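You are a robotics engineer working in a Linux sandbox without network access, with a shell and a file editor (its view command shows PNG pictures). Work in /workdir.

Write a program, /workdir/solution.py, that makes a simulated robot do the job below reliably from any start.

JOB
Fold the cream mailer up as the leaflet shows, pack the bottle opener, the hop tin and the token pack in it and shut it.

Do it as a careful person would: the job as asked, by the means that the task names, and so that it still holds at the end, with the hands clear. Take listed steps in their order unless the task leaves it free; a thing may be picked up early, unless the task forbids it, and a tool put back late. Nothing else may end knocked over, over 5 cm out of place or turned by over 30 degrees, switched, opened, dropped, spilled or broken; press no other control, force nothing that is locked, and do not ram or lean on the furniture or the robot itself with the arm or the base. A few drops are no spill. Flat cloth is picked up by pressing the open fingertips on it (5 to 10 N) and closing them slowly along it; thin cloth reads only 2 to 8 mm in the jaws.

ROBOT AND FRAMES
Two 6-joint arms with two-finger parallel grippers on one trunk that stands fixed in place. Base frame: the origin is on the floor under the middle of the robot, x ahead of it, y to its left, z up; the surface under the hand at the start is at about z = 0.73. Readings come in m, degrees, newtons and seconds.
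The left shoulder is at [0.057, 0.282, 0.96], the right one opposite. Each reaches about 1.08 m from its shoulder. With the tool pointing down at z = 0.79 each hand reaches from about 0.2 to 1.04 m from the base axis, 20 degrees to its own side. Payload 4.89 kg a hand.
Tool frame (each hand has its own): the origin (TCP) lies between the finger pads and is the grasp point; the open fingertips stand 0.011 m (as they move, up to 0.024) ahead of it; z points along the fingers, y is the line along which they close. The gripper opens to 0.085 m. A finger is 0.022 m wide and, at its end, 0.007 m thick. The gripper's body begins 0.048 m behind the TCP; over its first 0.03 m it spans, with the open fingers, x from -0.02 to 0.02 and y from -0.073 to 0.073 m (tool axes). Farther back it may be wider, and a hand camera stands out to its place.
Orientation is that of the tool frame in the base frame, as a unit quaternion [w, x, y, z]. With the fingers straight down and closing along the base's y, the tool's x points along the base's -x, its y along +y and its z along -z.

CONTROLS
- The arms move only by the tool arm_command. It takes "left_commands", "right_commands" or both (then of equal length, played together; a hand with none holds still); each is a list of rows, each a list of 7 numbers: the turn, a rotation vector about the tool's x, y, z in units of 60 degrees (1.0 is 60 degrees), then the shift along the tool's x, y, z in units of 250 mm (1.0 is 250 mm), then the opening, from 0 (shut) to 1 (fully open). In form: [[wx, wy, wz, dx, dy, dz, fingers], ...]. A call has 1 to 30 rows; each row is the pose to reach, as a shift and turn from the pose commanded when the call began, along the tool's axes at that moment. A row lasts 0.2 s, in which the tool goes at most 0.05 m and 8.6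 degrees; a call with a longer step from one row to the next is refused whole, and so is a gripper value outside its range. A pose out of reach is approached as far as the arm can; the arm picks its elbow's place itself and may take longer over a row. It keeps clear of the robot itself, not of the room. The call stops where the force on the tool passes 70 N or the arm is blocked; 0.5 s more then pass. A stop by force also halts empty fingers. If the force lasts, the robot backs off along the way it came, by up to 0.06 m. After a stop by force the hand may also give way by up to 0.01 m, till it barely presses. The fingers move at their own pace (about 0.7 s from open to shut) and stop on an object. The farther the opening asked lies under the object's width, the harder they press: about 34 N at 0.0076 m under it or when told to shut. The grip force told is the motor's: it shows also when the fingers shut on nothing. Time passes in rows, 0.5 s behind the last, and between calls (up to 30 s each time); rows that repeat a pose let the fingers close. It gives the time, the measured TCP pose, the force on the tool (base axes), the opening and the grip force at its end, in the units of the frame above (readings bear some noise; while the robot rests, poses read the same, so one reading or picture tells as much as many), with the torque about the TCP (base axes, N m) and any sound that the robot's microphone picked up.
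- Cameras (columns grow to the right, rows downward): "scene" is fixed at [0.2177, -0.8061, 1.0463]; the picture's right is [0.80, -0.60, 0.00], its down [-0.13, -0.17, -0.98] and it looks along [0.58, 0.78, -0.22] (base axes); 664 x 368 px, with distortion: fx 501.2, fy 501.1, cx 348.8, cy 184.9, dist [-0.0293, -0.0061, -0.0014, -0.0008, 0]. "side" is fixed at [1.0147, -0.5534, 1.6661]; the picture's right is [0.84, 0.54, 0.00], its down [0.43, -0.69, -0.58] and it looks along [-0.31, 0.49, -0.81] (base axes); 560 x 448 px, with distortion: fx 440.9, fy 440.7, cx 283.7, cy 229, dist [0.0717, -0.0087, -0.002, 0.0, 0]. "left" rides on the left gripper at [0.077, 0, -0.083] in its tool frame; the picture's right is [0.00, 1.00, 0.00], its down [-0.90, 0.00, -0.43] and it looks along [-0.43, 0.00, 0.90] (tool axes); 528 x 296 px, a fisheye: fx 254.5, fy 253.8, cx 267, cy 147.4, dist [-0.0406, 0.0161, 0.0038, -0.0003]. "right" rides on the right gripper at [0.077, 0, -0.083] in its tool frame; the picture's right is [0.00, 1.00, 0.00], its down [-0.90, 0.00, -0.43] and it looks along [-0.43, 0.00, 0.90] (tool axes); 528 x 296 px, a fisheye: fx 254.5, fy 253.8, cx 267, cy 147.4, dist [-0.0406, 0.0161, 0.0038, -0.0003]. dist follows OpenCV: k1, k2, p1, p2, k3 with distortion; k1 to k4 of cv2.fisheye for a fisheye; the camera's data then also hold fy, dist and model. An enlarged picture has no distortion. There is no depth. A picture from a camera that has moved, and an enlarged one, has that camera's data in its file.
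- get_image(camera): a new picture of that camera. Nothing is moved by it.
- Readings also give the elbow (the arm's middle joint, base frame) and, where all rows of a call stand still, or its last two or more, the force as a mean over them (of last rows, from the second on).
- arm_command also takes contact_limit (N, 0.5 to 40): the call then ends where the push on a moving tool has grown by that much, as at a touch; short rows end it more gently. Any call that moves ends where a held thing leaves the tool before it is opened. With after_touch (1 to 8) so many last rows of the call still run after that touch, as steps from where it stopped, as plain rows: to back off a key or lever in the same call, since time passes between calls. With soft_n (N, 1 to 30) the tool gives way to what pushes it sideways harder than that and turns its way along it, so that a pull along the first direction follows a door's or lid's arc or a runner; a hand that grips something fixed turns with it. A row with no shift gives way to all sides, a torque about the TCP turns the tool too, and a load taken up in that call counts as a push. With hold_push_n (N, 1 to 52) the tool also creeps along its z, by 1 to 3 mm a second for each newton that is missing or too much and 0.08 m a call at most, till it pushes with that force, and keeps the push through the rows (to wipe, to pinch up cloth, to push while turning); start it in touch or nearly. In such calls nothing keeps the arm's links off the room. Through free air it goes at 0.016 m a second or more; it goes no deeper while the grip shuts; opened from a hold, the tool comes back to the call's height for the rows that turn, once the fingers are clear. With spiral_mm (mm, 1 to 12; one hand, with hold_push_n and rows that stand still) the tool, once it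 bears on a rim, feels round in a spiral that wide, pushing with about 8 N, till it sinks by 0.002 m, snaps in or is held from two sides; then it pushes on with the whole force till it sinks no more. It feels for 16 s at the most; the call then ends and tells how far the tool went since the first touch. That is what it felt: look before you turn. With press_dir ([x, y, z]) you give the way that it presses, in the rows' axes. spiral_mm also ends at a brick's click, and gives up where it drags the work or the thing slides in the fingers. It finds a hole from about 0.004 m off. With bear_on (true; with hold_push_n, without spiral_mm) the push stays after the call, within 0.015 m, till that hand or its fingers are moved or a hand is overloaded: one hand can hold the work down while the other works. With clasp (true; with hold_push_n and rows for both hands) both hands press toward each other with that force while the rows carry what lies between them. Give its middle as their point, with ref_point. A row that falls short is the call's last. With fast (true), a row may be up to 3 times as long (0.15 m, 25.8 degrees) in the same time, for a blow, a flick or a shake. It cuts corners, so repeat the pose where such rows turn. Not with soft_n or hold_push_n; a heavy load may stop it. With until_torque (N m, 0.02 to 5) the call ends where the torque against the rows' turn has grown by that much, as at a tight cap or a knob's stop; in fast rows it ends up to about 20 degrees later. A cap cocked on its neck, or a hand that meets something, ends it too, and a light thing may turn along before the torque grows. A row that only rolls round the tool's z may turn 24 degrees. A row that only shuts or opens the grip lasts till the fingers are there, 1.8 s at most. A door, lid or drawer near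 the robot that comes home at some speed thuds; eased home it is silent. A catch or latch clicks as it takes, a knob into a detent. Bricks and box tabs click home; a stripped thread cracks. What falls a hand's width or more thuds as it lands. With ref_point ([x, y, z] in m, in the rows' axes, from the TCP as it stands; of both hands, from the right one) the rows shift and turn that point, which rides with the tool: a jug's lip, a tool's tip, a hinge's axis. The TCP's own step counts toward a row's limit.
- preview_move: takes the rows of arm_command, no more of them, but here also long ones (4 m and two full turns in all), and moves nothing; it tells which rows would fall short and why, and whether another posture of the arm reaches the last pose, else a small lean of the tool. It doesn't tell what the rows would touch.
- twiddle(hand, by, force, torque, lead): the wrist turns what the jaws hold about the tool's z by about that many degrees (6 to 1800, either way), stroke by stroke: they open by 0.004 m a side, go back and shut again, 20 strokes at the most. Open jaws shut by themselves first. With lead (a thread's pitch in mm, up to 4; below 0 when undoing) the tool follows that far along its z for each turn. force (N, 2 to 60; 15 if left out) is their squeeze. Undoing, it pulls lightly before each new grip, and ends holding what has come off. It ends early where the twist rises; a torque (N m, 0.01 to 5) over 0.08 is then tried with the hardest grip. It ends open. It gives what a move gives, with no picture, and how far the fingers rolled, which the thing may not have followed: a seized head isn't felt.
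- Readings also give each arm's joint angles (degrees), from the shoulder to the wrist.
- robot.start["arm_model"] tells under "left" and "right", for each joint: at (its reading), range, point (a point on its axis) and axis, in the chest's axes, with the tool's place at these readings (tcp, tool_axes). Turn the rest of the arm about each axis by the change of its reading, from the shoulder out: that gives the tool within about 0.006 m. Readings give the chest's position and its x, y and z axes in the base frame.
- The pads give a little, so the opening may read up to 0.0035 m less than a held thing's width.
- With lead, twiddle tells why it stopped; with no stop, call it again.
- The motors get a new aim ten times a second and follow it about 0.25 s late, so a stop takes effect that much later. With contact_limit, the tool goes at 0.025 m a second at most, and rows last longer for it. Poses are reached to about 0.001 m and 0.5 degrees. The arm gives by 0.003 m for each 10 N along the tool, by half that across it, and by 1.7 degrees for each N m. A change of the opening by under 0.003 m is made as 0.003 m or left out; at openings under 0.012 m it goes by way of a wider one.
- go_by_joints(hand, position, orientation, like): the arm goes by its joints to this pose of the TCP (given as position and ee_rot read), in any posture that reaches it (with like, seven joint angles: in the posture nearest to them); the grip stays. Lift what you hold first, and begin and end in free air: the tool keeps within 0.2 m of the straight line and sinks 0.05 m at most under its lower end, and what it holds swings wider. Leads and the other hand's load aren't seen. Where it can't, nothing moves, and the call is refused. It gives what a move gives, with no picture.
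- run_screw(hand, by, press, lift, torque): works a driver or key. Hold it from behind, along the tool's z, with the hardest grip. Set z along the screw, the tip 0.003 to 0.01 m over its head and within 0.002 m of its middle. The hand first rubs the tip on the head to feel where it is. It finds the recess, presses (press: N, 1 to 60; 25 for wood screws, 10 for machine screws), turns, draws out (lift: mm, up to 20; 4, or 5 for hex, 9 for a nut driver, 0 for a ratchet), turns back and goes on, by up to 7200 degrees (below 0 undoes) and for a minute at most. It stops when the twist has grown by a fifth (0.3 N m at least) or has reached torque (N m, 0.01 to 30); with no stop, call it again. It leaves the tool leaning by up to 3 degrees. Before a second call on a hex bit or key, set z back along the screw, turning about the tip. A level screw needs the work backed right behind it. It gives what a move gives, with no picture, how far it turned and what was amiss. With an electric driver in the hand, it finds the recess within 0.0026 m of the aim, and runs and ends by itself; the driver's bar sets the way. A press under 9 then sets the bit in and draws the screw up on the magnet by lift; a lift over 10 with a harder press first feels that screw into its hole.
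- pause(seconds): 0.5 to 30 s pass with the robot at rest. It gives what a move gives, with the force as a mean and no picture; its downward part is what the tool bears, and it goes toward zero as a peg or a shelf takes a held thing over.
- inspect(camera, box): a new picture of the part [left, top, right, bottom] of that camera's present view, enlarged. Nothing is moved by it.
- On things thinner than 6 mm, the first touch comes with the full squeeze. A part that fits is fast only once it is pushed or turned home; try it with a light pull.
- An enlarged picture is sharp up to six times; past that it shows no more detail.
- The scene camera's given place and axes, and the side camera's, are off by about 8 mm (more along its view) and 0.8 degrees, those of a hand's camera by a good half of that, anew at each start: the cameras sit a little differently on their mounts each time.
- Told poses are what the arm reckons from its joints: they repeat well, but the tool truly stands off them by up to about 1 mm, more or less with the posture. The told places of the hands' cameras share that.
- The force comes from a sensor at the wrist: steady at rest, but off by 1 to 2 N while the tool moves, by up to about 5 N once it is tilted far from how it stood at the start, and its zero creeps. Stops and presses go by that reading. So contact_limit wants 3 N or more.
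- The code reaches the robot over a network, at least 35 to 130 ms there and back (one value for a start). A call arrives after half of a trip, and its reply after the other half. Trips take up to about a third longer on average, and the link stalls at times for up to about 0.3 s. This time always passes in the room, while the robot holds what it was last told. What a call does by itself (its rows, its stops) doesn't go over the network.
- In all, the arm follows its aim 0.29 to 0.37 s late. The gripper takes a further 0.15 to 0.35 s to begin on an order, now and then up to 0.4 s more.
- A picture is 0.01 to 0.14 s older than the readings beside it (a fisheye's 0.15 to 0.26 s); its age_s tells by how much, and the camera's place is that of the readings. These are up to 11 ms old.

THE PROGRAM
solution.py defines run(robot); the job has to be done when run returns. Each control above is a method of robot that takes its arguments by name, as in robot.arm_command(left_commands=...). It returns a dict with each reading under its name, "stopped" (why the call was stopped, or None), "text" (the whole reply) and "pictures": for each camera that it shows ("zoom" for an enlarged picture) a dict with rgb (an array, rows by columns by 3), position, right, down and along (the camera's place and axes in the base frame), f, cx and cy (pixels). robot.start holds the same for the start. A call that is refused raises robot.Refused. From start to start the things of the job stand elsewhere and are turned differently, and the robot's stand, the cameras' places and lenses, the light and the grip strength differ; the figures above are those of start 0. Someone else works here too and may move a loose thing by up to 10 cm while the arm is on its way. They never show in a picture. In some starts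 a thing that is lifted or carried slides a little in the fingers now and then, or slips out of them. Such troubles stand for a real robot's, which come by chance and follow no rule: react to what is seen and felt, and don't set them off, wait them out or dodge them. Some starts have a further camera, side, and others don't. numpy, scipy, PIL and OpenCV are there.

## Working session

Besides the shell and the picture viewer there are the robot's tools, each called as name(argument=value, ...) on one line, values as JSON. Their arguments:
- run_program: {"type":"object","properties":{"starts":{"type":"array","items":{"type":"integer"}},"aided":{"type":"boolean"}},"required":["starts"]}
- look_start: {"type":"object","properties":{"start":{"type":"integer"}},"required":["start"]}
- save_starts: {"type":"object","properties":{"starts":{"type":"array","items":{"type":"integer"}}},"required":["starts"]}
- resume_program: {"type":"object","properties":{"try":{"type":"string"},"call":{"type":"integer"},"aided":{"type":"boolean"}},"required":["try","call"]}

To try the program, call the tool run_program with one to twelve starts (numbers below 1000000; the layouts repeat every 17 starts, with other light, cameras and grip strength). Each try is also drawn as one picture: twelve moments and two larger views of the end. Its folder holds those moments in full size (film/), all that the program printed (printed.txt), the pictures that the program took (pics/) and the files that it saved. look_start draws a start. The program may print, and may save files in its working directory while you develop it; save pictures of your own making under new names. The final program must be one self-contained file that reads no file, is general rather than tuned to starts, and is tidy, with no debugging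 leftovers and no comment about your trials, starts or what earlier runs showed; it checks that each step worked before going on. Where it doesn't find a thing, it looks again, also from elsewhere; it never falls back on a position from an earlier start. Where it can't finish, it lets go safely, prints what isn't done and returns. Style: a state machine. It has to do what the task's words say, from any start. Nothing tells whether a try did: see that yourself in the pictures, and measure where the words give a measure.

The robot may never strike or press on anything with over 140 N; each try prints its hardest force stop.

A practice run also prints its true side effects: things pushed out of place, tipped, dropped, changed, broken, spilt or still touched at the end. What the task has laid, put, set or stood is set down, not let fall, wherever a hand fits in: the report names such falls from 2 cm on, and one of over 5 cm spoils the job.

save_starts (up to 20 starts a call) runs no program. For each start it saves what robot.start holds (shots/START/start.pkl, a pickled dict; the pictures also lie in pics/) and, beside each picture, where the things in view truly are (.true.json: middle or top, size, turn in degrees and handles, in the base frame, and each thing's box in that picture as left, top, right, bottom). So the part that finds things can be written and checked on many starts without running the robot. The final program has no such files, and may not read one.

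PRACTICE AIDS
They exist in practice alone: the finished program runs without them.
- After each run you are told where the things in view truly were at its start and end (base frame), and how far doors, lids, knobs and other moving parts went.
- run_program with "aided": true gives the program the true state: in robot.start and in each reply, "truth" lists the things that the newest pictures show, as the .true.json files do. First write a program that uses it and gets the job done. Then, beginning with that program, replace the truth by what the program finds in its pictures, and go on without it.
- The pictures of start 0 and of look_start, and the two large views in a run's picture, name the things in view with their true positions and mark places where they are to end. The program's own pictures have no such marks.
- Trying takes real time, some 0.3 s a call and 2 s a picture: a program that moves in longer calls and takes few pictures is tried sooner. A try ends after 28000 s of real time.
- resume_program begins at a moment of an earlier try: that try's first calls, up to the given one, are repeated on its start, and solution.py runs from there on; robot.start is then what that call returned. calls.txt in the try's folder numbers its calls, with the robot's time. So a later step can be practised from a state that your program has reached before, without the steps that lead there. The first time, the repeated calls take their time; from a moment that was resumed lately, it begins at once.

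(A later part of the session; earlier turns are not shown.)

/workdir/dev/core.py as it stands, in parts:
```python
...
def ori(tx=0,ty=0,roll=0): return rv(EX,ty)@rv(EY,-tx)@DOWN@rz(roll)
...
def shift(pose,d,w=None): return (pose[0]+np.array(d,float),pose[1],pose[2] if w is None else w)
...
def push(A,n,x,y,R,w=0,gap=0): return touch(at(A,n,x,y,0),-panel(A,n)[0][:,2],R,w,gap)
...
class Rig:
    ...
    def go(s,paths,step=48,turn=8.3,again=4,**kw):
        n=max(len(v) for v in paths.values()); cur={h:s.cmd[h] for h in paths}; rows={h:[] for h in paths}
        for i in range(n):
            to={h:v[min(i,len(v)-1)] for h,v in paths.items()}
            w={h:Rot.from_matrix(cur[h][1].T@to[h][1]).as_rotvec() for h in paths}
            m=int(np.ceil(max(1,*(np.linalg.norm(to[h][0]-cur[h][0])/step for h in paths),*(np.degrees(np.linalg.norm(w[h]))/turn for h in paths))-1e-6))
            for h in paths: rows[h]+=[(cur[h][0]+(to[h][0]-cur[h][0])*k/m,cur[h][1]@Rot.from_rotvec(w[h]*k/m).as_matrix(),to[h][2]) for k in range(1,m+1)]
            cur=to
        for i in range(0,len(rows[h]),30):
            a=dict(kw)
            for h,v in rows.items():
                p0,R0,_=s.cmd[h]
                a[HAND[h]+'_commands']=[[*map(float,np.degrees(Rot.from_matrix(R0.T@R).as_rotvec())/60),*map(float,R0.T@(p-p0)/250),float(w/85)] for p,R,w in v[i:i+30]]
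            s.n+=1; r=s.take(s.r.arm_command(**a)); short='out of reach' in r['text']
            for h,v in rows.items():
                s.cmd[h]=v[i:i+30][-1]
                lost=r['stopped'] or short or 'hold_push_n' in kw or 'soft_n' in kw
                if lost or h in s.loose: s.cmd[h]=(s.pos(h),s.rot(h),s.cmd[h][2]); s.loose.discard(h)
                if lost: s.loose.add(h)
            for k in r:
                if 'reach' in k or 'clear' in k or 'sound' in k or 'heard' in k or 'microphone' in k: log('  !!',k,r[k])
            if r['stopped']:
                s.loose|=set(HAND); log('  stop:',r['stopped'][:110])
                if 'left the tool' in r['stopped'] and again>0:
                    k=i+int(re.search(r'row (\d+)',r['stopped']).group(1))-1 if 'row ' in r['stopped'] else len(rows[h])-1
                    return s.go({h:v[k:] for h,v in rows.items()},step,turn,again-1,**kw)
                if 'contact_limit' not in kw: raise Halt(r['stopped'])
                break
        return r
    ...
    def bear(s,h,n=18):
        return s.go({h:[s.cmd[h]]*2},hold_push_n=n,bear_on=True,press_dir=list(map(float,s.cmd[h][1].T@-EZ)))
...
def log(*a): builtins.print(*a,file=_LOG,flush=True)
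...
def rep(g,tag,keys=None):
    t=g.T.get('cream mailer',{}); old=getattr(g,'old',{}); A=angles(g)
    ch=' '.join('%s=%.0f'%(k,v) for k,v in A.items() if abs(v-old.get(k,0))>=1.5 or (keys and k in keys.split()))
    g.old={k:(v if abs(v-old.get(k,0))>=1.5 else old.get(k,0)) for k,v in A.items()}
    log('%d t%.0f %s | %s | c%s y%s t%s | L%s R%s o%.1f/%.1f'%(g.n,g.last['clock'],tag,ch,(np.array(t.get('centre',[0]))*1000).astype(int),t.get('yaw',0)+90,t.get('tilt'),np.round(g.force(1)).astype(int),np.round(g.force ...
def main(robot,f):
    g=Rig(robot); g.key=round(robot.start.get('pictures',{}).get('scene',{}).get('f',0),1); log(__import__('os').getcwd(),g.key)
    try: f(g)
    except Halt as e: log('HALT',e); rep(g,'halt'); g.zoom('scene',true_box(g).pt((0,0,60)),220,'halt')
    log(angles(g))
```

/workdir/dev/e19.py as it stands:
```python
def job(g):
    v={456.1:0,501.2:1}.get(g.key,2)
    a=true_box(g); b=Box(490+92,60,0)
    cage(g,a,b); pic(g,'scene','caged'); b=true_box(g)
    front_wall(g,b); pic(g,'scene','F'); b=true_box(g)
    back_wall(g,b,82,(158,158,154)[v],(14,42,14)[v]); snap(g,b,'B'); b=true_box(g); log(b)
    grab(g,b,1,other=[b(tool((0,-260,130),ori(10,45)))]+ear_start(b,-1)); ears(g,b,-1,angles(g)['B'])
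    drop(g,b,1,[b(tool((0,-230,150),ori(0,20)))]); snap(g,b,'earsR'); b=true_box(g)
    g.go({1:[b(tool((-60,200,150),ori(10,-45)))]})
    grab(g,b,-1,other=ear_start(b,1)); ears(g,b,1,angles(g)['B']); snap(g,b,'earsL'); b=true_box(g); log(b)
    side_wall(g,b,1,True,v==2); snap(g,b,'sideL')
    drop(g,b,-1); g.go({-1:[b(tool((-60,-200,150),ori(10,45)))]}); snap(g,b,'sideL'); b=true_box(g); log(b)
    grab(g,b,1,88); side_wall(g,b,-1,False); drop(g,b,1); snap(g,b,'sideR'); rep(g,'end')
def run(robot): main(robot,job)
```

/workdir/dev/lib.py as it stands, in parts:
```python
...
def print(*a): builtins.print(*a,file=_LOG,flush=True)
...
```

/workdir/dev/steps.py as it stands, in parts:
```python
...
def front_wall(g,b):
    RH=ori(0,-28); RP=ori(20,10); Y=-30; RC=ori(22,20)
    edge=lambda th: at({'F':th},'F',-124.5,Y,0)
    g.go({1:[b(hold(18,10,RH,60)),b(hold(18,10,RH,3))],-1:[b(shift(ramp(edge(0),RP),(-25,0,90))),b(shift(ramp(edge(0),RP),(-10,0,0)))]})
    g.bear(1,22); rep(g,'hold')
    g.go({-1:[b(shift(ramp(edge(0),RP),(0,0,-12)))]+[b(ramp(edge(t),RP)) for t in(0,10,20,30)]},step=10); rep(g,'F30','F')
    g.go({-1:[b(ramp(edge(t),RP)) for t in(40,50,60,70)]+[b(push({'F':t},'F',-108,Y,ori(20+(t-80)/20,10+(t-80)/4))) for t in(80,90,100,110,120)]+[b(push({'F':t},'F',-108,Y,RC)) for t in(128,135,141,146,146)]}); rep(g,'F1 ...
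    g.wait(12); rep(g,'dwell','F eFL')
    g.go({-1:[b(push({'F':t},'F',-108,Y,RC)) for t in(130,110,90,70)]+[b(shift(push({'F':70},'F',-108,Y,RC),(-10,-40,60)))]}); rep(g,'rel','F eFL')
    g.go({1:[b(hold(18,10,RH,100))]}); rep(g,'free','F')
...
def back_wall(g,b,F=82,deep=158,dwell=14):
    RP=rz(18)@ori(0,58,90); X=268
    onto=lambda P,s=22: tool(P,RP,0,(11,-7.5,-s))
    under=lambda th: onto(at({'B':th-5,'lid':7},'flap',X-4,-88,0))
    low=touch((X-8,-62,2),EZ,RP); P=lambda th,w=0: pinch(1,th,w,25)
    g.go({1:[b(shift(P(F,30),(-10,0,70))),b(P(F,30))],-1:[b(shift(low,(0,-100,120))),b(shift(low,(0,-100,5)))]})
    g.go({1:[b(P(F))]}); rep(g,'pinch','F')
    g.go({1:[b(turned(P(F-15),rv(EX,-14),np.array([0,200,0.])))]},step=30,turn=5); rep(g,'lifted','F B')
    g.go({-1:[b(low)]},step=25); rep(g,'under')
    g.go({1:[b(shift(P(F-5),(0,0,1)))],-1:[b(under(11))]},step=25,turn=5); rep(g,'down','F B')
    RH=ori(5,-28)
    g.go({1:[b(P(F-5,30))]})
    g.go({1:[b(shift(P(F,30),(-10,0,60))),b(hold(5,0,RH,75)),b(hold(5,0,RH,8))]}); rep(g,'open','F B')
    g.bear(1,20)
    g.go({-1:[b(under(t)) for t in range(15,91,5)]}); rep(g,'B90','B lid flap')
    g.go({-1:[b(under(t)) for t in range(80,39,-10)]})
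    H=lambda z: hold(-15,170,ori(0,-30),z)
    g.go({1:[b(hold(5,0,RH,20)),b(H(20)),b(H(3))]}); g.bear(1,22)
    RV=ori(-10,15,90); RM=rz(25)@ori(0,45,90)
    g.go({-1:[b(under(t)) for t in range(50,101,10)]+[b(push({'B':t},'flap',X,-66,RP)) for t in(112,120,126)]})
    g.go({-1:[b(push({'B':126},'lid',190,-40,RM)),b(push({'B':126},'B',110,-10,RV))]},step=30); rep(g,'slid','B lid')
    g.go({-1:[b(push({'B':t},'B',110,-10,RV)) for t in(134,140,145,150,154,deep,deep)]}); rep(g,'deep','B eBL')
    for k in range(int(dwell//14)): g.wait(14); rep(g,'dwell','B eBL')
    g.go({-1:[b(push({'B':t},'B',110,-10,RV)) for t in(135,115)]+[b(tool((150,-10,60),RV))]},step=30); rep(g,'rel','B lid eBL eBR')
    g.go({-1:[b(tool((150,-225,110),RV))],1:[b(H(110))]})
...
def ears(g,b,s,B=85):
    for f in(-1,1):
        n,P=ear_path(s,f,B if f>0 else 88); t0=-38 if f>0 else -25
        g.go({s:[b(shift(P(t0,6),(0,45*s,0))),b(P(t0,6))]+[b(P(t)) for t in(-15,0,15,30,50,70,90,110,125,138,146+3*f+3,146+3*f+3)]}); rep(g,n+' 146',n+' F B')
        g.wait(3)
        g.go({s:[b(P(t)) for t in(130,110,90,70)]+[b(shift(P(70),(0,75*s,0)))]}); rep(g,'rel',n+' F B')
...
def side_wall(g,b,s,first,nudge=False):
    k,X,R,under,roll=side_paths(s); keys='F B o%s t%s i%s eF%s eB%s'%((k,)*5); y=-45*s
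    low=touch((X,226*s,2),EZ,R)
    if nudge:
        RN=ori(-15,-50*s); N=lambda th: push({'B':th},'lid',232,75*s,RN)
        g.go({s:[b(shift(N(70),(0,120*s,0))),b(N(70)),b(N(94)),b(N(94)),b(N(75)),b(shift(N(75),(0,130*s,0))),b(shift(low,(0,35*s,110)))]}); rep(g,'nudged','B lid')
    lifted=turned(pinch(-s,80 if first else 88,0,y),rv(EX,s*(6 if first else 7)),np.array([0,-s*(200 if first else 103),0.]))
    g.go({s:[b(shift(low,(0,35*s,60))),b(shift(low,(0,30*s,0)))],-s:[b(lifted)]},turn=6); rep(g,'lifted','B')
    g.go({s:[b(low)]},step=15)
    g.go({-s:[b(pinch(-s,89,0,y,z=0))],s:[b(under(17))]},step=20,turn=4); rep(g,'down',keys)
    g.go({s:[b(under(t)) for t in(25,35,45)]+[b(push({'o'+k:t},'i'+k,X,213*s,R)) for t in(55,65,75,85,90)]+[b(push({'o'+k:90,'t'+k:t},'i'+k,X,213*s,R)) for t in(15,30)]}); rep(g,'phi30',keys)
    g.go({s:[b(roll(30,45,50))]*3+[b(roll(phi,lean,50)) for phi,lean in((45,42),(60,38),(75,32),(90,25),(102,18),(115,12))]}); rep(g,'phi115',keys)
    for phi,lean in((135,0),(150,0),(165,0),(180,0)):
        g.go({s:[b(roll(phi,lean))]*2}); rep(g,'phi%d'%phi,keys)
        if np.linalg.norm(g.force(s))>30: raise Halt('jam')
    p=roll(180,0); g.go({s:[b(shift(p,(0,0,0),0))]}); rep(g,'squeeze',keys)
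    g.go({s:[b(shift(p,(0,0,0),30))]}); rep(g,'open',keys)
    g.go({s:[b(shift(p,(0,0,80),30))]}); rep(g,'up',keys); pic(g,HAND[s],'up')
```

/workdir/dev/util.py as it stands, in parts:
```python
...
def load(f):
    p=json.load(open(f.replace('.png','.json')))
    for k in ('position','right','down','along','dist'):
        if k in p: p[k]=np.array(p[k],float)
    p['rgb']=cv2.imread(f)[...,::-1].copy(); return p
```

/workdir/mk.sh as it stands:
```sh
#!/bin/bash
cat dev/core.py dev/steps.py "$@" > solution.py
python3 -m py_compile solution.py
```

```bash
cd /workdir
python3 - <<'E'
s=open('dev/steps.py').read()
s=s.replace("g.bear(1,22)\n    RV","g.bear(1,30)\n    RV").replace("for t in(134,140,145,150,154,deep,deep)]","for t in(134,140,145,150,154,158,deep,deep)]")
s=s.replace("t0=-38 if f>0 else -25","t0=-58 if f>0 else -20").replace("[b(P(t)) for t in(-15,0,15,30,","[b(P(t)) for t in(t0/2,0,15,30,")
s=s.replace("; rep(g,n+' 146',n+' F B')","")
a=s.index("    if nudge:"); b=s.index("    lifted=")
s=s[:a]+'''    if nudge:
        RN=ori(-10,-45*s); N=lambda th: push({'B':th},'w'+k,200,130*s,RN)
        g.go({s:[b(shift(N(68),(0,45*s,0))),b(N(68)),b(N(80)),b(N(86)),b(N(91)),b(N(91))]}); rep(g,'nudge','B lid')
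        g.go({s:[b(N(80)),b(shift(N(80),(0,60*s,0))),b(shift(low,(0,35*s,110)))]}); rep(g,'nudged','B lid')
'''+s[b:]
s=s.replace("""    g.go({s:[b(shift(p,(0,0,0),30))]}); rep(g,'open',keys)""","""    for dz in(5,10):
        g.go({s:[b(shift(p,(0,0,-dz),0))]*2}); rep(g,'press',keys)
    g.go({s:[b(shift(p,(0,0,-3),0))]})
    g.go({s:[b(shift(p,(0,0,0),30))]}); rep(g,'open',keys)""")
s=s.replace("keys='F B o%s t%s i%s eF%s eB%s'%((k,)*5)","keys='B o%s t%s i%s'%((k,)*3)").replace("; rep(g,'down',keys)","").replace("; rep(g,'lifted','B')","")
open('dev/steps.py','w').write(s)
c=open('dev/core.py').read()
c=c.replace("g.key=round(robot.start.get('pictures',{}).get('scene',{}).get('f',0),1); log(__import__('os').getcwd(),g.key)","g.key=int(__import__('os').getcwd().split('start')[-1])")
c=c.replace("if 'reach' in k or 'clear' in k or 'sound' in k or 'heard' in k or 'microphone' in k: log('  !!',k,r[k])","if k!='text' and ('reach' in k or 'clear' in k or 'sound' in k or 'heard' in k or 'microphone' in k): log('  !!',k,r[k])\n            if 'click' in r['text'] or 'thud' in r['text']: log('  >>',[l for l in r['text'].split('\\n') if 'click' in l or 'thud' in l])")
open('dev/core.py','w').write(c)
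e=open('dev/e19.py').read()
e=e.replace("v={456.1:0,501.2:1}.get(g.key,2)","v=g.key//17").replace("(158,158,154)[v],(14,42,14)[v]","(163,160,166)[v],14").replace("True,v==2","True,True")
open('dev/e20.py','w').write(e)
E
./mk.sh dev/e20.py
```

```text
(no output)
```

run_program(starts=[1,18,35], aided=true)

```text
start 1: the program ran to its end; ended at 202 s after 101 calls; force stops 0; side effects: none; picture: runs/023_start1/film.png
truly, at the start (base frame, m): cream mailer middle [0.666, 0.11, 0.731], turned -88.0 degrees; bottle opener middle [0.716, 0.437, 0.739], turned 91.0 degrees; cream mailer inside top [0.67, 0.11, 0.733], turned -88.0 degrees; hop tin middle [0.805, 0.394, 0.739], turned -58.0 degrees; token pack middle [0.705, -0.196, 0.739], turned -145.0 degrees; cream mailer left inner wall middle [0.66, 0.314, 0.731], turned to 0.0 degrees (shut 90.0, open 0.0); cream mailer left wall top middle [0.661, 0.279, 0.731], turned to 0.0 degrees (shut 90.0, open 0.0); cream mailer right front ear middle [0.578, -0.02, 0.731], turned to -0.0 degrees (shut 90.0, open 0.0); cream mailer left outer wall middle [0.662, 0.245, 0.731], turned to 0.0 degrees (shut 90.0, open 0.0); cream mailer right wall top middle [0.671, -0.06, 0.731], turned to 0.0 degrees (shut 90.0, open 0.0); cream mailer left front ear middle [0.57, 0.234, 0.731], turned to -0.0 degrees (shut 90.0, open 0.0); cream mailer right inner wall middle [0.672, -0.095, 0.731], turned to 0.0 degrees (shut 90.0, open 0.0); cream mailer left back ear middle [0.754, 0.24, 0.731], turned to 0.0 degrees (shut 90.0, open 0.0); cream mailer right outer wall middle [0.67, -0.025, 0.731], turned to 0.0 degrees (shut 90.0, open 0.0); cream mailer front wall middle [0.573, 0.107, 0.731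], turned to 0.0 degrees (shut 90.0, open 0.0); cream mailer left lid wing middle [0.848, 0.23, 0.731], turned to 0.0 degrees (shut 90.0, open 0.0)
truly, at the end (base frame, m): cream mailer middle [0.587, 0.063, 0.731], turned -91.0 degrees; bottle opener middle [0.716, 0.437, 0.739], turned 91.0 degrees; cream mailer inside top [0.591, 0.063, 0.733], turned -91.0 degrees; hop tin middle [0.805, 0.394, 0.739], turned -58.0 degrees; token pack middle [0.705, -0.196, 0.739], turned -145.0 degrees; cream mailer right inner wall middle [0.584, -0.054, 0.804], turned to 39.6 degrees (shut 90.0, open 0.0); cream mailer right lid wing middle [0.655, -0.054, 0.855], turned to 0.1 degrees (shut 90.0, open 0.0); cream mailer right wall top middle [0.584, -0.08, 0.783], turned to 54.8 degrees (shut 90.0, open 0.0); cream mailer right front ear middle [0.547, -0.039, 0.765], turned to 83.5 degrees (shut 90.0, open 0.0); cream mailer right back ear middle [0.621, -0.041, 0.764], turned to 83.3 degrees (shut 90.0, open 0.0); cream mailer right outer wall middle [0.584, -0.061, 0.756], turned to 49.8 degrees (shut 90.0, open 0.0); cream mailer front wall middle [0.522, 0.064, 0.763], turned to 83.7 degrees (shut 90.0, open 0.0); cream mailer left inner wall middle [0.589, 0.181, 0.804], turned to 38.5 degrees (shut 90.0, open 0.0); cream mailer left front ear middle [0.551, 0.167, 0.765], turned to 82.6 degrees (shut 90.0, open 0.0); cream mailer lid middle [0.657, 0.061, 0.854], turned to 0.3 degrees (shut 90.0, open 0.0); cream mailer left wall top middle [0.59, 0.207, 0.782], turned to 56.6 degrees (shut 90.0, open 0.0)
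truly, parts that move: cream mailer left inner wall turns from 90 (shut) to 0 (open) degrees: 0 at the start, 0 to 69.9 on the way, 38.5 at the end; cream mailer left wall top turns from 90 (shut) to 0 (open) degrees: 0 at the start, -0.2 to 99.3 on the way, 56.6 at the end; cream mailer right front ear turns from 90 (shut) to 0 (open) degrees: -0 at the start, -10.7 to 144.6 on the way, 83.5 at the end; cream mailer left outer wall turns from 90 (shut) to 0 (open) degrees: 0 at the start, -0.1 to 90.4 on the way, 48.8 at the end; cream mailer right wall top turns from 90 (shut) to 0 (open) degrees: 0 at the start, 0 to 98.3 on the way, 54.8 at the end; cream mailer left front ear turns from 90 (shut) to 0 (open) degrees: -0 at the start, -10.7 to 145 on the way, 82.6 at the end; cream mailer right inner wall turns from 90 (shut) to 0 (open) degrees: 0 at the start, 0 to 70.7 on the way, 39.6 at the end; cream mailer left back ear turns from 90 (shut) to 0 (open) degrees: 0 at the start, -57.5 to 149.5 on the way, 85.1 at the end

start 18: the program ran to its end; ended at 202 s after 101 calls; force stops 0; side effects: none; picture: runs/023_start18/film.png
truly, at the start (base frame, m): cream mailer middle [0.666, 0.11, 0.731], turned -88.0 degrees; bottle opener middle [0.716, 0.437, 0.739], turned 91.0 degrees; cream mailer inside top [0.67, 0.11, 0.733], turned -88.0 degrees; hop tin middle [0.805, 0.394, 0.739], turned -58.0 degrees; token pack middle [0.705, -0.196, 0.739], turned -145.0 degrees; cream mailer right inner wall middle [0.672, -0.095, 0.731], turned to 0.0 degrees (shut 90.0, open 0.0); cream mailer right wall top middle [0.671, -0.06, 0.731], turned to 0.0 degrees (shut 90.0, open 0.0); cream mailer right outer wall middle [0.67, -0.025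, 0.731], turned to 0.0 degrees (shut 90.0, open 0.0); cream mailer right front ear middle [0.578, -0.02, 0.731], turned to -0.0 degrees (shut 90.0, open 0.0); cream mailer right back ear middle [0.761, -0.015, 0.731], turned to 0.0 degrees (shut 90.0, open 0.0); cream mailer right lid wing middle [0.855, 0.0, 0.731], turned to 0.0 degrees (shut 90.0, open 0.0); cream mailer front wall middle [0.573, 0.107, 0.731], turned to 0.0 degrees (shut 90.0, open 0.0); cream mailer back wall middle [0.759, 0.112, 0.731], turned to -0.0 degrees (shut 90.0, open 0.0); cream mailer left inner wall middle [0.66, 0.314, 0.731], turned to 0.0 degrees (shut 90.0, open 0.0); cream mailer left wall top middle [0.661, 0.279, 0.731], turned to 0.0 degrees (shut 90.0, open 0.0); cream mailer lid middle [0.85, 0.115, 0.731], turned to -0.0 degrees (shut 90.0, open 0.0)
truly, at the end (base frame, m): cream mailer middle [0.589, 0.062, 0.731], turned -91.0 degrees; bottle opener middle [0.716, 0.437, 0.739], turned 91.0 degrees; cream mailer inside top [0.593, 0.062, 0.733], turned -91.0 degrees; hop tin middle [0.805, 0.394, 0.739], turned -58.0 degrees; token pack middle [0.705, -0.196, 0.739], turned -145.0 degrees; cream mailer right wall top middle [0.588, -0.038, 0.795], turned to 80.1 degrees (shut 90.0, open 0.0); cream mailer right lid wing middle [0.654, -0.054, 0.855], turned to 0.1 degrees (shut 90.0, open 0.0); cream mailer right inner wall middle [0.588, -0.034, 0.765], turned to 99.1 degrees (shut 90.0, open 0.0); cream mailer right outer wall middle [0.588, -0.041, 0.763], turned to 89.6 degrees (shut 90.0, open 0.0); cream mailer right front ear middle [0.553, -0.037, 0.762], turned to 89.5 degrees (shut 90.0, open 0.0); cream mailer right back ear middle [0.623, -0.038, 0.763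], turned to 89.5 degrees (shut 90.0, open 0.0); cream mailer front wall middle [0.526, 0.063, 0.763], turned to 89.0 degrees (shut 90.0, open 0.0); cream mailer left inner wall middle [0.59, 0.179, 0.802], turned to 42.9 degrees (shut 90.0, open 0.0); cream mailer left front ear middle [0.555, 0.164, 0.762], turned to 85.9 degrees (shut 90.0, open 0.0); cream mailer lid middle [0.655, 0.062, 0.854], turned to 0.3 degrees (shut 90.0, open 0.0); cream mailer left wall top middle [0.59, 0.206, 0.782], turned to 56.6 degrees (shut 90.0, open 0.0)
truly, parts that move: cream mailer right inner wall turns from 90 (shut) to 0 (open) degrees: 0 at the start, 0 to 109.7 on the way, 99.1 at the end; cream mailer right wall top turns from 90 (shut) to 0 (open) degrees: 0 at the start, 0 to 90 on the way, 80.1 at the end; cream mailer right outer wall turns from 90 (shut) to 0 (open) degrees: 0 at the start, 0 to 90.4 on the way, 89.6 at the end; cream mailer right front ear turns from 90 (shut) to 0 (open) degrees: -0 at the start, -11.7 to 142.4 on the way, 89.5 at the end; cream mailer right back ear turns from 90 (shut) to 0 (open) degrees: 0 at the start, -45.2 to 144.1 on the way, 89.5 at the end; cream mailer right lid wing turns from 90 (shut) to 0 (open) degrees: 0 at the start, 0 to 0.1 on the way, 0.1 at the end; cream mailer front wall turns from 90 (shut) to 0 (open) degrees: 0 at the start, 0 to 140.5 on the way, 89 at the end; cream mailer back wall turns from 90 (shut) to 0 (open) degrees: -0 at the start, -0.4 to 152.3 on the way, 84.4 at the end

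start 35: the program ran to its end; ended at 201 s after 100 calls; force stops 0; side effects: none; picture: runs/023_start35/film.png
truly, at the start (base frame, m): cream mailer middle [0.666, 0.11, 0.731], turned -88.0 degrees; bottle opener middle [0.716, 0.437, 0.739], turned 91.0 degrees; cream mailer inside top [0.67, 0.11, 0.733], turned -88.0 degrees; hop tin middle [0.805, 0.394, 0.739], turned -58.0 degrees; token pack middle [0.705, -0.196, 0.739], turned -145.0 degrees; cream mailer left inner wall middle [0.66, 0.314, 0.731], turned to 0.0 degrees (shut 90.0, open 0.0); cream mailer right front ear middle [0.578, -0.02, 0.731], turned to -0.0 degrees (shut 90.0, open 0.0); cream mailer right inner wall middle [0.672, -0.095, 0.731], turned to 0.0 degrees (shut 90.0, open 0.0); cream mailer left wall top middle [0.661, 0.279, 0.731], turned to 0.0 degrees (shut 90.0, open 0.0); cream mailer right wall top middle [0.671, -0.06, 0.731], turned to 0.0 degrees (shut 90.0, open 0.0); cream mailer right outer wall middle [0.67, -0.025, 0.731], turned to 0.0 degrees (shut 90.0, open 0.0); cream mailer left outer wall middle [0.662, 0.245, 0.731], turned to 0.0 degrees (shut 90.0, open 0.0); cream mailer left front ear middle [0.57, 0.234, 0.731], turned to -0.0 degrees (shut 90.0, open 0.0); cream mailer front wall middle [0.573, 0.107, 0.731], turned to 0.0 degrees (shut 90.0, open 0.0); cream mailer right back ear middle [0.761, -0.015, 0.731], turned to 0.0 degrees (shut 90.0, open 0.0); cream mailer left back ear middle [0.754, 0.24, 0.731], turned to 0.0 degrees (shut 90.0, open 0.0)
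truly, at the end (base frame, m): cream mailer middle [0.585, 0.278, 0.732], turned -60.0 degrees; bottle opener middle [0.716, 0.437, 0.739], turned 91.0 degrees; cream mailer inside top [0.588, 0.28, 0.733], turned -60.0 degrees; hop tin middle [0.805, 0.394, 0.739], turned -58.0 degrees; token pack middle [0.705, -0.196, 0.739], turned -145.0 degrees; cream mailer right lid wing middle [0.701, 0.212, 0.855], turned to 0.1 degrees (shut 90.0, open 0.0); cream mailer right front ear middle [0.594, 0.136, 0.762], turned to 1.2 degrees (shut 90.0, open 0.0); cream mailer front wall middle [0.529, 0.245, 0.763], turned to 83.7 degrees (shut 90.0, open 0.0); cream mailer lid middle [0.642, 0.312, 0.854], turned to -0.2 degrees (shut 90.0, open 0.0); cream mailer right outer wall middle [0.653, 0.162, 0.732], turned to -0.0 degrees (shut 90.0, open 0.0); cream mailer right back ear middle [0.715, 0.213, 0.761], turned to -37.0 degrees (shut 90.0, open 0.0); cream mailer left front ear middle [0.464, 0.355, 0.761], turned to -1.4 degrees (shut 90.0, open 0.0); cream mailer right wall top middle [0.671, 0.132, 0.733], turned to 28.6 degrees (shut 90.0, open 0.0); cream mailer right inner wall middle [0.686, 0.106, 0.749], turned to -0.5 degrees (shut 90.0, open 0.0); cream mailer left lid wing middle [0.584, 0.411, 0.855], turned to 0.2 degrees (shut 90.0, open 0.0); cream mailer tuck flap middle [0.645, 0.314, 0.942], turned to 0.1 degrees (shut 90.0, open 0.0)
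truly, parts that move: cream mailer left inner wall turns from 90 (shut) to 0 (open) degrees: 0 at the start, 0 to 1.2 on the way, 0.7 at the end; cream mailer right front ear turns from 90 (shut) to 0 (open) degrees: -0 at the start, -12 to 5.9 on the way, 1.2 at the end; cream mailer right inner wall turns from 90 (shut) to 0 (open) degrees: 0 at the start, -0.5 to 11.8 on the way, -0.5 at the end; cream mailer left wall top turns from 90 (shut) to 0 (open) degrees: 0 at the start, -0.5 to 3.5 on the way, 1.2 at the end; cream mailer right wall top turns from 90 (shut) to 0 (open) degrees: 0 at the start, 0 to 28.6 on the way, 28.6 at the end; cream mailer right outer wall turns from 90 (shut) to 0 (open) degrees: 0 at the start, -0.5 to 2.4 on the way, -0 at the end; cream mailer left outer wall turns from 90 (shut) to 0 (open) degrees: 0 at the start, -1 to 2.3 on the way, 0.7 at the end; cream mailer left front ear turns from 90 (shut) to 0 (open) degrees: -0 at the start, -12 to 0.1 on the way, -1.4 at the end
```

```bash
cd /workdir; for d in $(ls -d runs/023*); do echo == $d; sed -n '/deep/,$p' $d/log.txt | cut -c1-170; done
```

```text
== runs/023_start1
28 t65 deep | B=144 eBL=-12 eBR=-12 | c[586  63 731] y-1.0 t0 | L[-6 -1 30] R[ 8 -2 27] o0.0/0.0
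29 t80 dwell | F=79 B=156 lid=-2 eBL=-58 eBR=-58 | c[586  63 731] y-1.0 t0 | L[-6 -1 30] R[ 1  0 12] o0.0/0.0
30 t82 rel | B=94 lid=0 eBL=-30 eBR=-30 | c[586  63 732] y-1.0 t0 | L[-6 -1 31] R[-1  0  0] o0.0/0.0
Box(586.0,62.9,-1.0)
35 t90 pinch | F=88 B=92 | c[586  62 731] y-1.0 t0 | L[-1 -1  2] R[ 0 -1  0] o2.7/0.0
38 t100 rel | F=88 B=89 eFR=83 | c[586  62 732] y-1.0 t0 | L[0 0 0] R[0 0 0] o2.7/0.0
41 t110 rel | F=88 B=80 eBR=80 | c[586  62 732] y-1.0 t0 | L[0 0 0] R[-1  0  1] o2.7/0.0
48 t122 pinch | F=88 | c[586  62 732] y-1.0 t0 | L[-2 -1  0] R[0 1 1] o0.0/2.7
51 t131 rel | F=88 B=81 eFL=83 | c[586  62 732] y-1.0 t0 | L[-2 -1  0] R[-1 -1  0] o0.0/2.7
54 t141 rel | F=88 B=79 eBL=85 | c[586  62 732] y-1.0 t0 | L[-2  0  0] R[ 0 -1  0] o0.0/2.7
Box(586.3,62.4,-1.3)
56 t143 nudge | B=91 lid=1 | c[586  62 732] y-1.0 t0 | L[0 0 0] R[0 0 0] o0.0/2.7
57 t145 nudged | B=90 lid=1 | c[586  62 732] y-1.0 t0 | L[-1  0  0] R[ 1 -1  0] o0.0/2.7
61 t152 phi30 | B=89 eFL=90 eBL=90 oL=90 tL=16 iL=13 | c[586  61 732] y-1.0 t0 | L[-1  3  0] R[-1 -2  1] o0.0/3.2
62 t154 phi115 | B=88 oL=90 tL=99 iL=11 | c[586  62 732] y-1.0 t0 | L[-1  0  3] R[1 0 0] o50.4/3.2
63 t155 phi135 | B=88 oL=90 tL=99 iL=31 | c[586  62 732] y-1.0 t0 | L[0 0 3] R[0 1 0] o39.2/2.7
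64 t157 phi150 | B=88 oL=90 tL=99 iL=48 | c[586  62 732] y-1.0 t0 | L[1 0 1] R[-1  1  0] o30.8/2.7
  stop: stopped in row 2 (left hand): the held thing left the tool; the commanded pose is now the measured one
66 t159 phi165 | B=88 oL=90 tL=99 iL=61 | c[586  63 732] y-1.0 t0 | L[ 0 -2  1] R[0 2 0] o23.2/2.7
67 t160 phi180 | B=88 oL=89 tL=95 iL=67 | c[586  65 731] y-1.0 t0 | L[-3 -9  6] R[ 3 10 -2] o21.6/2.7
68 t161 squeeze | B=88 oL=89 tL=95 iL=68 | c[586  65 732] y-1.0 t0 | L[-2 -9  4] R[ 1  8 -1] o21.6/2.7
69 t162 press | B=88 oL=89 tL=94 iL=68 | c[587  65 731] y-1.0 t0 | L[-3 -8 15] R[ 3  8 -2] o21.2/2.7
70 t163 press | B=88 oL=89 tL=94 iL=68 | c[587  65 732] y-1.0 t0 | L[-7 -6 30] R[ 3  8 -3] o21.2/2.7
72 t166 open | B=88 oL=89 tL=93 iL=70 | c[586  63 732] y-1.0 t0 | L[ 0 -2  1] R[1 2 0] o30.4/2.7
73 t166 up | B=88 eFL=86 eBL=85 oL=50 tL=57 iL=39 | c[586  63 732] y-1.0 t0 | L[0 0 0] R[0 1 0] o30.0/2.7
Box(586.3,62.7,-0.9)
82 t178 pinch | F=87 B=87 | c[587  63 732] y-1.0 t0 | L[0 0 1] R[ 0 -1  0] o2.7/0.0
86 t185 phi30 | B=87 eFR=90 eBR=90 oR=90 tR=17 iR=13 | c[587  64 732] y-1.0 t0 | L[0 2 0] R[-1 -4  0] o2.7/0.0
87 t187 phi115 | B=87 oR=90 tR=91 iR=22 | c[587  63 732] y-1.0 t0 | L[ 2  0 -1] R[-1 -1  3] o3.2/50.0
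88 t188 phi135 | B=85 oR=90 tR=95 iR=39 | c[587  63 731] y-1.0 t0 | L[ 1 -2  0] R[-1  0  2] o2.7/38.4
89 t190 phi150 | B=85 oR=90 tR=98 iR=50 | c[587  63 732] y-1.0 t0 | L[ 1 -2  0] R[0 1 3] o2.7/30.8
90 t191 phi165 | B=85 oR=90 tR=98 iR=62 | c[586  62 732] y-2.0 t0 | L[ 0 -3  0] R[0 4 2] o3.2/23.2
91 t192 phi180 | B=85 oR=89 tR=94 iR=68 | c[587  61 731] y-2.0 t0 | L[ 2 -9 -1] R[-1  9  4] o3.2/21.6
92 t193 squeeze | B=85 oR=89 tR=94 iR=69 | c[587  60 731] y-1.0 t0 | L[ 1 -9  0] R[-1  9  4] o2.7/21.6
93 t194 press | B=85 oR=89 tR=93 iR=70 | c[587  60 731] y-1.0 t0 | L[ 2 -9 -2] R[-5  8 17] o2.7/21.6
94 t195 press | B=85 oR=89 tR=93 iR=70 | c[587  60 731] y-1.0 t0 | L[ 2 -9 -2] R[-7  6 27] o2.7/21.6
96 t198 open | B=85 oR=89 tR=92 iR=71 | c[587  62 732] y-2.0 t0 | L[ 1 -3  0] R[-1  4  1] o3.2/30.8
97 t199 up | B=85 eFR=86 eBR=83 oR=50 tR=55 iR=40 | c[587  63 732] y-1.0 t0 | L[0 0 0] R[0 0 0] o2.7/30.4
101 t202 end | F=84 eFL=83 eFR=84 | c[587  63 731] y-1.0 t0 | L[0 0 0] R[0 0 0] o30.0/30.4
{'F': 83.7, 'B': 85.1, 'lid': 0.3, 'flap': 0.4, 'eFL': 82.6, 'eBL': 85.1, 'oL': 48.8, 'tL': 56.6, 'iL': 38.5, 'wL': 0.7, 'eFR': 83.5, 'eBR': 83.3, 'oR': 49.8, 'tR': 54.8,
== runs/023_start18
28 t64 deep | B=143 eBL=-12 eBR=-12 | c[587  62 731] y0.0 t0 | L[-4 -1 29] R[11 -2 19] o0.0/0.0
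29 t78 dwell | B=152 eBL=-45 eBR=-45 | c[587  62 731] y0.0 t0 | L[-4 -2 29] R[ 4 -1  8] o0.0/0.0
30 t80 rel | B=91 lid=1 eBL=-21 eBR=-21 | c[587  62 732] y0.0 t0 | L[-5 -2 30] R[-1  0  0] o0.0/0.0
Box(586.9,61.9,-0.3)
35 t90 pinch | F=88 B=89 | c[587  62 732] y0.0 t0 | L[0 0 0] R[0 3 0] o3.0/0.0
38 t99 rel | F=87 B=87 eFR=81 | c[587  62 732] y-1.0 t0 | L[0 0 0] R[0 3 0] o3.0/0.0
41 t109 rel | F=87 B=78 eBR=81 | c[587  62 732] y-1.0 t0 | L[0 0 0] R[0 3 1] o3.0/0.0
48 t121 pinch | F=88 | c[588  61 732] y-1.0 t0 | L[2 2 0] R[-1  0  0] o0.0/3.0
51 t130 rel | F=88 B=79 eFL=84 | c[588  61 732] y-1.0 t0 | L[2 1 1] R[0 0 0] o0.0/3.0
54 t140 rel | F=88 B=76 eBL=84 | c[588  61 732] y-1.0 t0 | L[2 2 0] R[0 0 0] o0.0/3.0
Box(587.9,61.4,-0.7)
56 t142 nudge | B=90 lid=1 | c[588  62 732] y-1.0 t0 | L[3 0 1] R[0 0 0] o0.0/3.0
57 t144 nudged | B=88 lid=1 | c[588  62 732] y-1.0 t0 | L[3 0 1] R[0 0 0] o0.0/3.0
61 t151 phi30 | F=89 B=87 eFL=90 eBL=90 oL=90 tL=17 iL=13 | c[589  60 732] y-1.0 t0 | L[2 3 1] R[ 0 -2  0] o0.0/3.0
62 t153 phi115 | B=86 oL=90 tL=99 iL=12 | c[589  61 732] y-1.0 t0 | L[0 0 3] R[0 0 0] o50.7/3.0
  stop: stopped in row 3 (left hand): the held thing left the tool; the commanded pose is now the measured one
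64 t156 phi135 | B=86 oL=90 tL=98 iL=35 | c[589  62 732] y-1.0 t0 | L[ 0 -1  1] R[1 1 0] o38.5/3.0
65 t158 phi150 | B=86 oL=90 tL=99 iL=50 | c[588  62 732] y0.0 t0 | L[ 0 -3  1] R[ 0  2 -1] o30.7/3.0
66 t159 phi165 | B=86 oL=90 tL=98 iL=62 | c[589  62 731] y-1.0 t0 | L[-1 -6  7] R[ 1  3 -1] o22.6/3.0
67 t161 phi180 | B=86 oL=89 tL=92 iL=72 | c[589  64 732] y0.0 t0 | L[-2 -8 10] R[ 1  7 -1] o20.4/3.0
68 t162 squeeze | B=86 oL=89 tL=90 iL=75 | c[589  64 731] y0.0 t0 | L[ -1 -10   8] R[1 8 0] o20.0/3.0
69 t163 press | B=86 oL=89 tL=89 iL=76 | c[589  64 732] y0.0 t0 | L[-5 -6 21] R[ 3  8 -2] o20.0/3.0
70 t164 press | B=86 oL=89 tL=89 iL=76 | c[589  64 732] y0.0 t0 | L[-8 -5 34] R[ 3  9 -2] o19.6/3.0
72 t166 open | B=86 oL=89 tL=88 iL=77 | c[588  62 732] y0.0 t0 | L[ 0 -2  1] R[0 2 0] o30.7/3.0
73 t167 up | B=86 eFL=86 eBL=84 oL=50 tL=57 iL=43 | c[588  61 732] y-1.0 t0 | L[ 0  0 -1] R[0 0 0] o30.3/3.0
Box(588.3,61.4,-0.6)
82 t178 pinch | F=88 | c[589  62 732] y-1.0 t0 | L[1 0 0] R[0 2 0] o3.0/0.0
86 t185 phi30 | B=84 eFR=90 eBR=90 oR=90 tR=16 iR=13 | c[589  62 732] y0.0 t0 | L[0 2 2] R[ 0 -1  1] o3.0/0.0
87 t187 phi115 | B=84 oR=90 tR=73 iR=43 | c[589  63 732] y0.0 t0 | L[ 1  0 -1] R[-1  1  3] o3.3/50.7
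88 t189 phi135 | B=84 oR=90 tR=82 iR=52 | c[589  62 732] y-1.0 t0 | L[ 0 -2  0] R[0 1 1] o3.0/39.2
89 t190 phi150 | B=84 oR=90 tR=88 iR=60 | c[589  62 731] y-1.0 t0 | L[ 1 -2 -1] R[0 1 2] o3.0/30.3
90 t191 phi165 | B=84 oR=89 tR=90 iR=73 | c[589  62 732] y-1.0 t0 | L[ 1 -2 -1] R[0 2 1] o3.0/21.5
91 t192 phi180 | B=84 oR=89 tR=77 iR=92 | c[589  61 732] y-1.0 t0 | L[ 1 -5 -1] R[-1  6  4] o3.3/16.6
92 t194 squeeze | B=84 oR=90 tR=70 iR=110 | c[589  62 732] y-1.0 t0 | L[ 2 -2  0] R[-1  2  7] o3.0/9.2
93 t195 press | B=84 oR=90 tR=71 iR=110 | c[589  62 732] y-1.0 t0 | L[ 2 -2  0] R[-4  0 16] o3.0/9.2
  !! heard click, click
  >> ['heard: click, click']
94 t196 press | B=84 oR=90 tR=80 iR=100 | c[589  62 732] y0.0 t0 | L[ 2 -2 -1] R[-6 -2 25] o3.0/9.6
96 t198 open | B=84 oR=90 tR=80 iR=99 | c[589  62 732] y-1.0 t0 | L[1 0 1] R[0 0 1] o3.0/30.3
97 t200 up | B=84 oR=90 tR=80 iR=99 | c[589  62 732] y-1.0 t0 | L[1 0 0] R[0 0 0] o3.0/30.3
101 t202 end |  | c[589  62 731] y-1.0 t0 | L[ 1  0 -1] R[0 0 0] o30.0/30.3
{'F': 89.0, 'B': 84.4, 'lid': 0.3, 'flap': 0.3, 'eFL': 85.9, 'eBL': 84.5, 'oL': 48.8, 'tL': 56.6, 'iL': 42.9, 'wL': 0.8, 'eFR': 89.5, 'eBR': 89.5, 'oR': 89.6, 'tR': 80.1,
== runs/023_start35
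28 t67 deep | B=144 eBL=-13 eBR=-13 | c[587  61 731] y0.0 t0 | L[-6 -1 31] R[14 -2 29] o0.0/0.0
29 t82 dwell | F=72 B=159 lid=-5 eBL=-68 eBR=-68 | c[587  61 731] y0.0 t0 | L[-6 -1 31] R[ 3 -3 11] o0.0/0.0
30 t85 rel | B=97 lid=0 eBL=-38 eBR=-38 | c[587  61 732] y0.0 t0 | L[-6 -1 31] R[-1  0 -1] o0.0/0.0
Box(587.0,61.7,0.0)
35 t93 pinch | F=57 B=95 | c[611  63 748] y1.0 t15 | L[0 0 1] R[-1  0  2] o0.0/0.0
38 t102 rel | F=65 B=92 eFR=1 | c[601 104 731] y30.0 t0 | L[0 0 1] R[-2  2  1] o0.0/0.0
41 t112 rel | F=70 B=88 eBR=-37 | c[558 160 731] y42.0 t0 | L[0 1 0] R[-2  1  1] o0.0/0.0
  !! left hand out of reach, approached as far as the arm can row 14 (row 14: the arm would meet the robot's body; short by 0.01 m and 5.0 degrees)
  !! left hand out of reach, approached as far as the arm can row 1 (row 1: the arm would meet the robot's body; short by 0.004 m and 2.0 degrees)
48 t126 pinch | F=67 | c[526 219 732] y52.0 t0 | L[0 0 1] R[-1  0  0] o0.0/0.0
  !! left hand out of reach, approached as far as the arm can row 1 (row 1: the arm would meet the robot's body; short by 0.024 m and 7.0 degrees)
  !! left hand out of reach, approached as far as the arm can row 7 (row 7: the arm would meet the robot's body; short by 0.018 m and 4.0 degrees)
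51 t132 rel | F=67 B=84 eFL=-0 | c[526 219 732] y52.0 t0 | L[0 0 1] R[0 1 0] o0.0/0.0
  !! left hand out of reach, approached as far as the arm can row 10 (row 10: the arm would meet the robot's body; short by 0.012 m and 5.0 degrees)
  !! left hand out of reach, approached as far as the arm can row 1 (row 1: the arm would meet the robot's body; short by 0.032 m and 1.0 degrees)
54 t139 rel | F=67 B=83 eBL=-36 | c[560 254 731] y24.0 t0 | L[-1  1  2] R[0 0 0] o0.0/0.0
Box(559.7,254.2,24.3)
56 t142 nudge | B=83 lid=-0 | c[559 255 731] y25.0 t0 | L[1 1 0] R[0 0 0] o0.0/0.0
57 t144 nudged | B=83 lid=-0 | c[559 255 731] y25.0 t0 | L[0 1 1] R[0 0 0] o0.0/0.0
61 t151 phi30 | F=80 B=89 oL=0 tL=-0 iL=1 | c[575 271 731] y28.0 t0 | L[-1  1  1] R[-1  1  0] o0.0/0.0
62 t154 phi115 | B=89 oL=0 tL=-0 iL=1 | c[575 271 731] y28.0 t0 | L[-1  0  1] R[0 0 0] o50.4/0.0
63 t155 phi135 | B=89 oL=0 tL=-0 iL=1 | c[575 271 731] y28.0 t0 | L[0 1 0] R[-1  0  0] o38.4/0.0
64 t156 phi150 | B=89 oL=0 tL=-0 iL=1 | c[575 271 731] y28.0 t0 | L[0 0 1] R[-1  0  0] o30.4/0.0
65 t157 phi165 | B=89 oL=0 tL=-0 iL=1 | c[575 271 731] y28.0 t0 | L[0 0 0] R[-1  0  0] o20.4/0.0
66 t158 phi180 | B=89 oL=0 tL=-0 iL=1 | c[575 271 731] y28.0 t0 | L[0 0 1] R[-1  0  0] o10.4/0.0
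67 t160 squeeze | B=89 oL=0 tL=-0 iL=1 | c[575 271 731] y28.0 t0 | L[0 0 0] R[-1  0  0] o0.0/0.0
68 t161 press | B=89 oL=0 tL=-0 iL=1 | c[575 271 731] y28.0 t0 | L[0 0 0] R[-1  0  0] o0.0/0.0
69 t162 press | B=89 oL=0 tL=-0 iL=1 | c[575 271 731] y28.0 t0 | L[-1  0  0] R[0 0 0] o0.0/0.0
71 t164 open | B=89 oL=0 tL=-0 iL=1 | c[575 271 731] y28.0 t0 | L[0 1 0] R[-1  0  0] o30.0/0.0
72 t165 up | B=89 oL=0 tL=-0 iL=1 | c[575 271 731] y28.0 t0 | L[0 1 0] R[0 0 0] o30.0/0.0
Box(584.8,277.2,30.4)
81 t178 pinch | F=88 | c[585 278 732] y31.0 t0 | L[0 1 1] R[-2  0  0] o2.8/0.0
85 t184 phi30 | B=88 tL=1 oR=-0 tR=29 iR=-0 | c[585 278 732] y30.0 t0 | L[0 0 1] R[ 0 -1  0] o2.8/0.0
86 t187 phi115 | B=88 oR=-0 tR=29 iR=-0 | c[585 278 732] y30.0 t0 | L[0 0 0] R[-1  0  0] o2.8/49.6
87 t188 phi135 | B=88 oR=-0 tR=29 iR=-0 | c[585 278 732] y30.0 t0 | L[0 0 0] R[-1  0  0] o2.8/38.8
88 t189 phi150 | B=88 oR=-0 tR=29 iR=-0 | c[585 278 732] y30.0 t0 | L[0 1 0] R[0 0 1] o2.8/30.8
89 t190 phi165 | B=88 oR=-0 tR=29 iR=-0 | c[585 278 732] y30.0 t0 | L[0 0 0] R[-1  1  1] o2.8/20.8
90 t192 phi180 | B=88 oR=-0 tR=29 iR=-0 | c[585 278 732] y30.0 t0 | L[0 0 0] R[-1  1  0] o2.8/10.8
91 t193 squeeze | B=88 oR=-0 tR=29 iR=-0 | c[585 278 732] y30.0 t0 | L[0 0 0] R[-1  1  0] o2.8/0.0
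92 t194 press | B=88 oR=-0 tR=29 iR=-0 | c[585 278 732] y30.0 t0 | L[0 0 0] R[-1  0  0] o2.8/0.0
93 t195 press | B=88 oR=-0 tR=29 iR=-0 | c[585 278 732] y30.0 t0 | L[0 0 0] R[-1  0  1] o2.8/0.0
95 t197 open | B=88 oR=-0 tR=29 iR=-0 | c[585 278 732] y30.0 t0 | L[0 0 0] R[0 1 0] o2.8/30.0
96 t198 up | B=88 oR=-0 tR=29 iR=-0 | c[585 278 732] y30.0 t0 | L[0 0 0] R[-1  0  0] o2.8/30.0
100 t201 end | F=84 | c[585 278 732] y30.0 t0 | L[ 0  0 -1] R[-1  0  0] o30.0/30.0
{'F': 83.7, 'B': 87.8, 'lid': -0.2, 'flap': 0.1, 'eFL': -1.4, 'eBL': -36.0, 'oL': 0.7, 'tL': 1.2, 'iL': 0.7, 'wL': 0.2, 'eFR': 1.2, 'eBR': -37.0, 'oR': -0.0, 'tR': 28.6, 
```

```bash
cd /workdir
python3 - <<'E'
import json,cv2,numpy as np,pickle,glob
ims=[]
for st in range(17):
    for cam in('left','right'):
        f=glob.glob('shots/%d/pics/*%s.true.json'%(st,cam))
        if not f: continue
        T=json.load(open(f[0])); im=cv2.imread(f[0].replace('.true.json','.png'))
        T=T if isinstance(T,list) else T.get('things',T)
        for t in T:
            if t['name'] in('bottle opener','hop tin','token pack') and 'box' in t:
                l,tp,r,b=map(int,t['box'])
                if l>5 and tp>5 and r<520 and b<290:
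                    c=((l+r)//2,(tp+b)//2); p=cv2.getRectSubPix(im,(110,110),c); ims.append((t['name'],cv2.resize(p,(220,220),interpolation=cv2.INTER_CUBIC)))
                    if len(ims)==1: print(t)
sel=[]
for n in('bottle opener','hop tin','token pack'):
    L=[i for k,i in ims if k==n][:5]; print(n,len([1 for k,i in ims if k==n])); L+=[np.zeros((220,220,3),np.uint8)]*(5-len(L)); sel.append(np.hstack(L))
cv2.imwrite('m.png',np.vstack(sel))
S=pickle.load(open('shots/5/start.pkl','rb')); print(S['arm_model']['right']['range'],S['arm_model']['left']['range'])
E
```

```text
{'name': 'bottle opener', 'centre': [0.862, 0.229, 0.739], 'size': [0.12, 0.038, 0.018], 'yaw': -94.0, 'tilt': 0, 'foot_top_z': [0.73, 0.748], 'box': [217, 202, 277, 220]}
bottle opener 26
hop tin 24
token pack 25
[[-170.0, 170.0], [-95.0, 112.0], [0.0, 0.0], [2.0, 164.0], [-66.0, 273.0], [-170.0, 170.0], [-175.0, 175.0]] [[-170.0, 170.0], [-95.0, 112.0], [0.0, 0.0], [2.0, 164.0], [-66.0, 273.0], [-170.0, 170.0], [-175.0, 175.0]]
```

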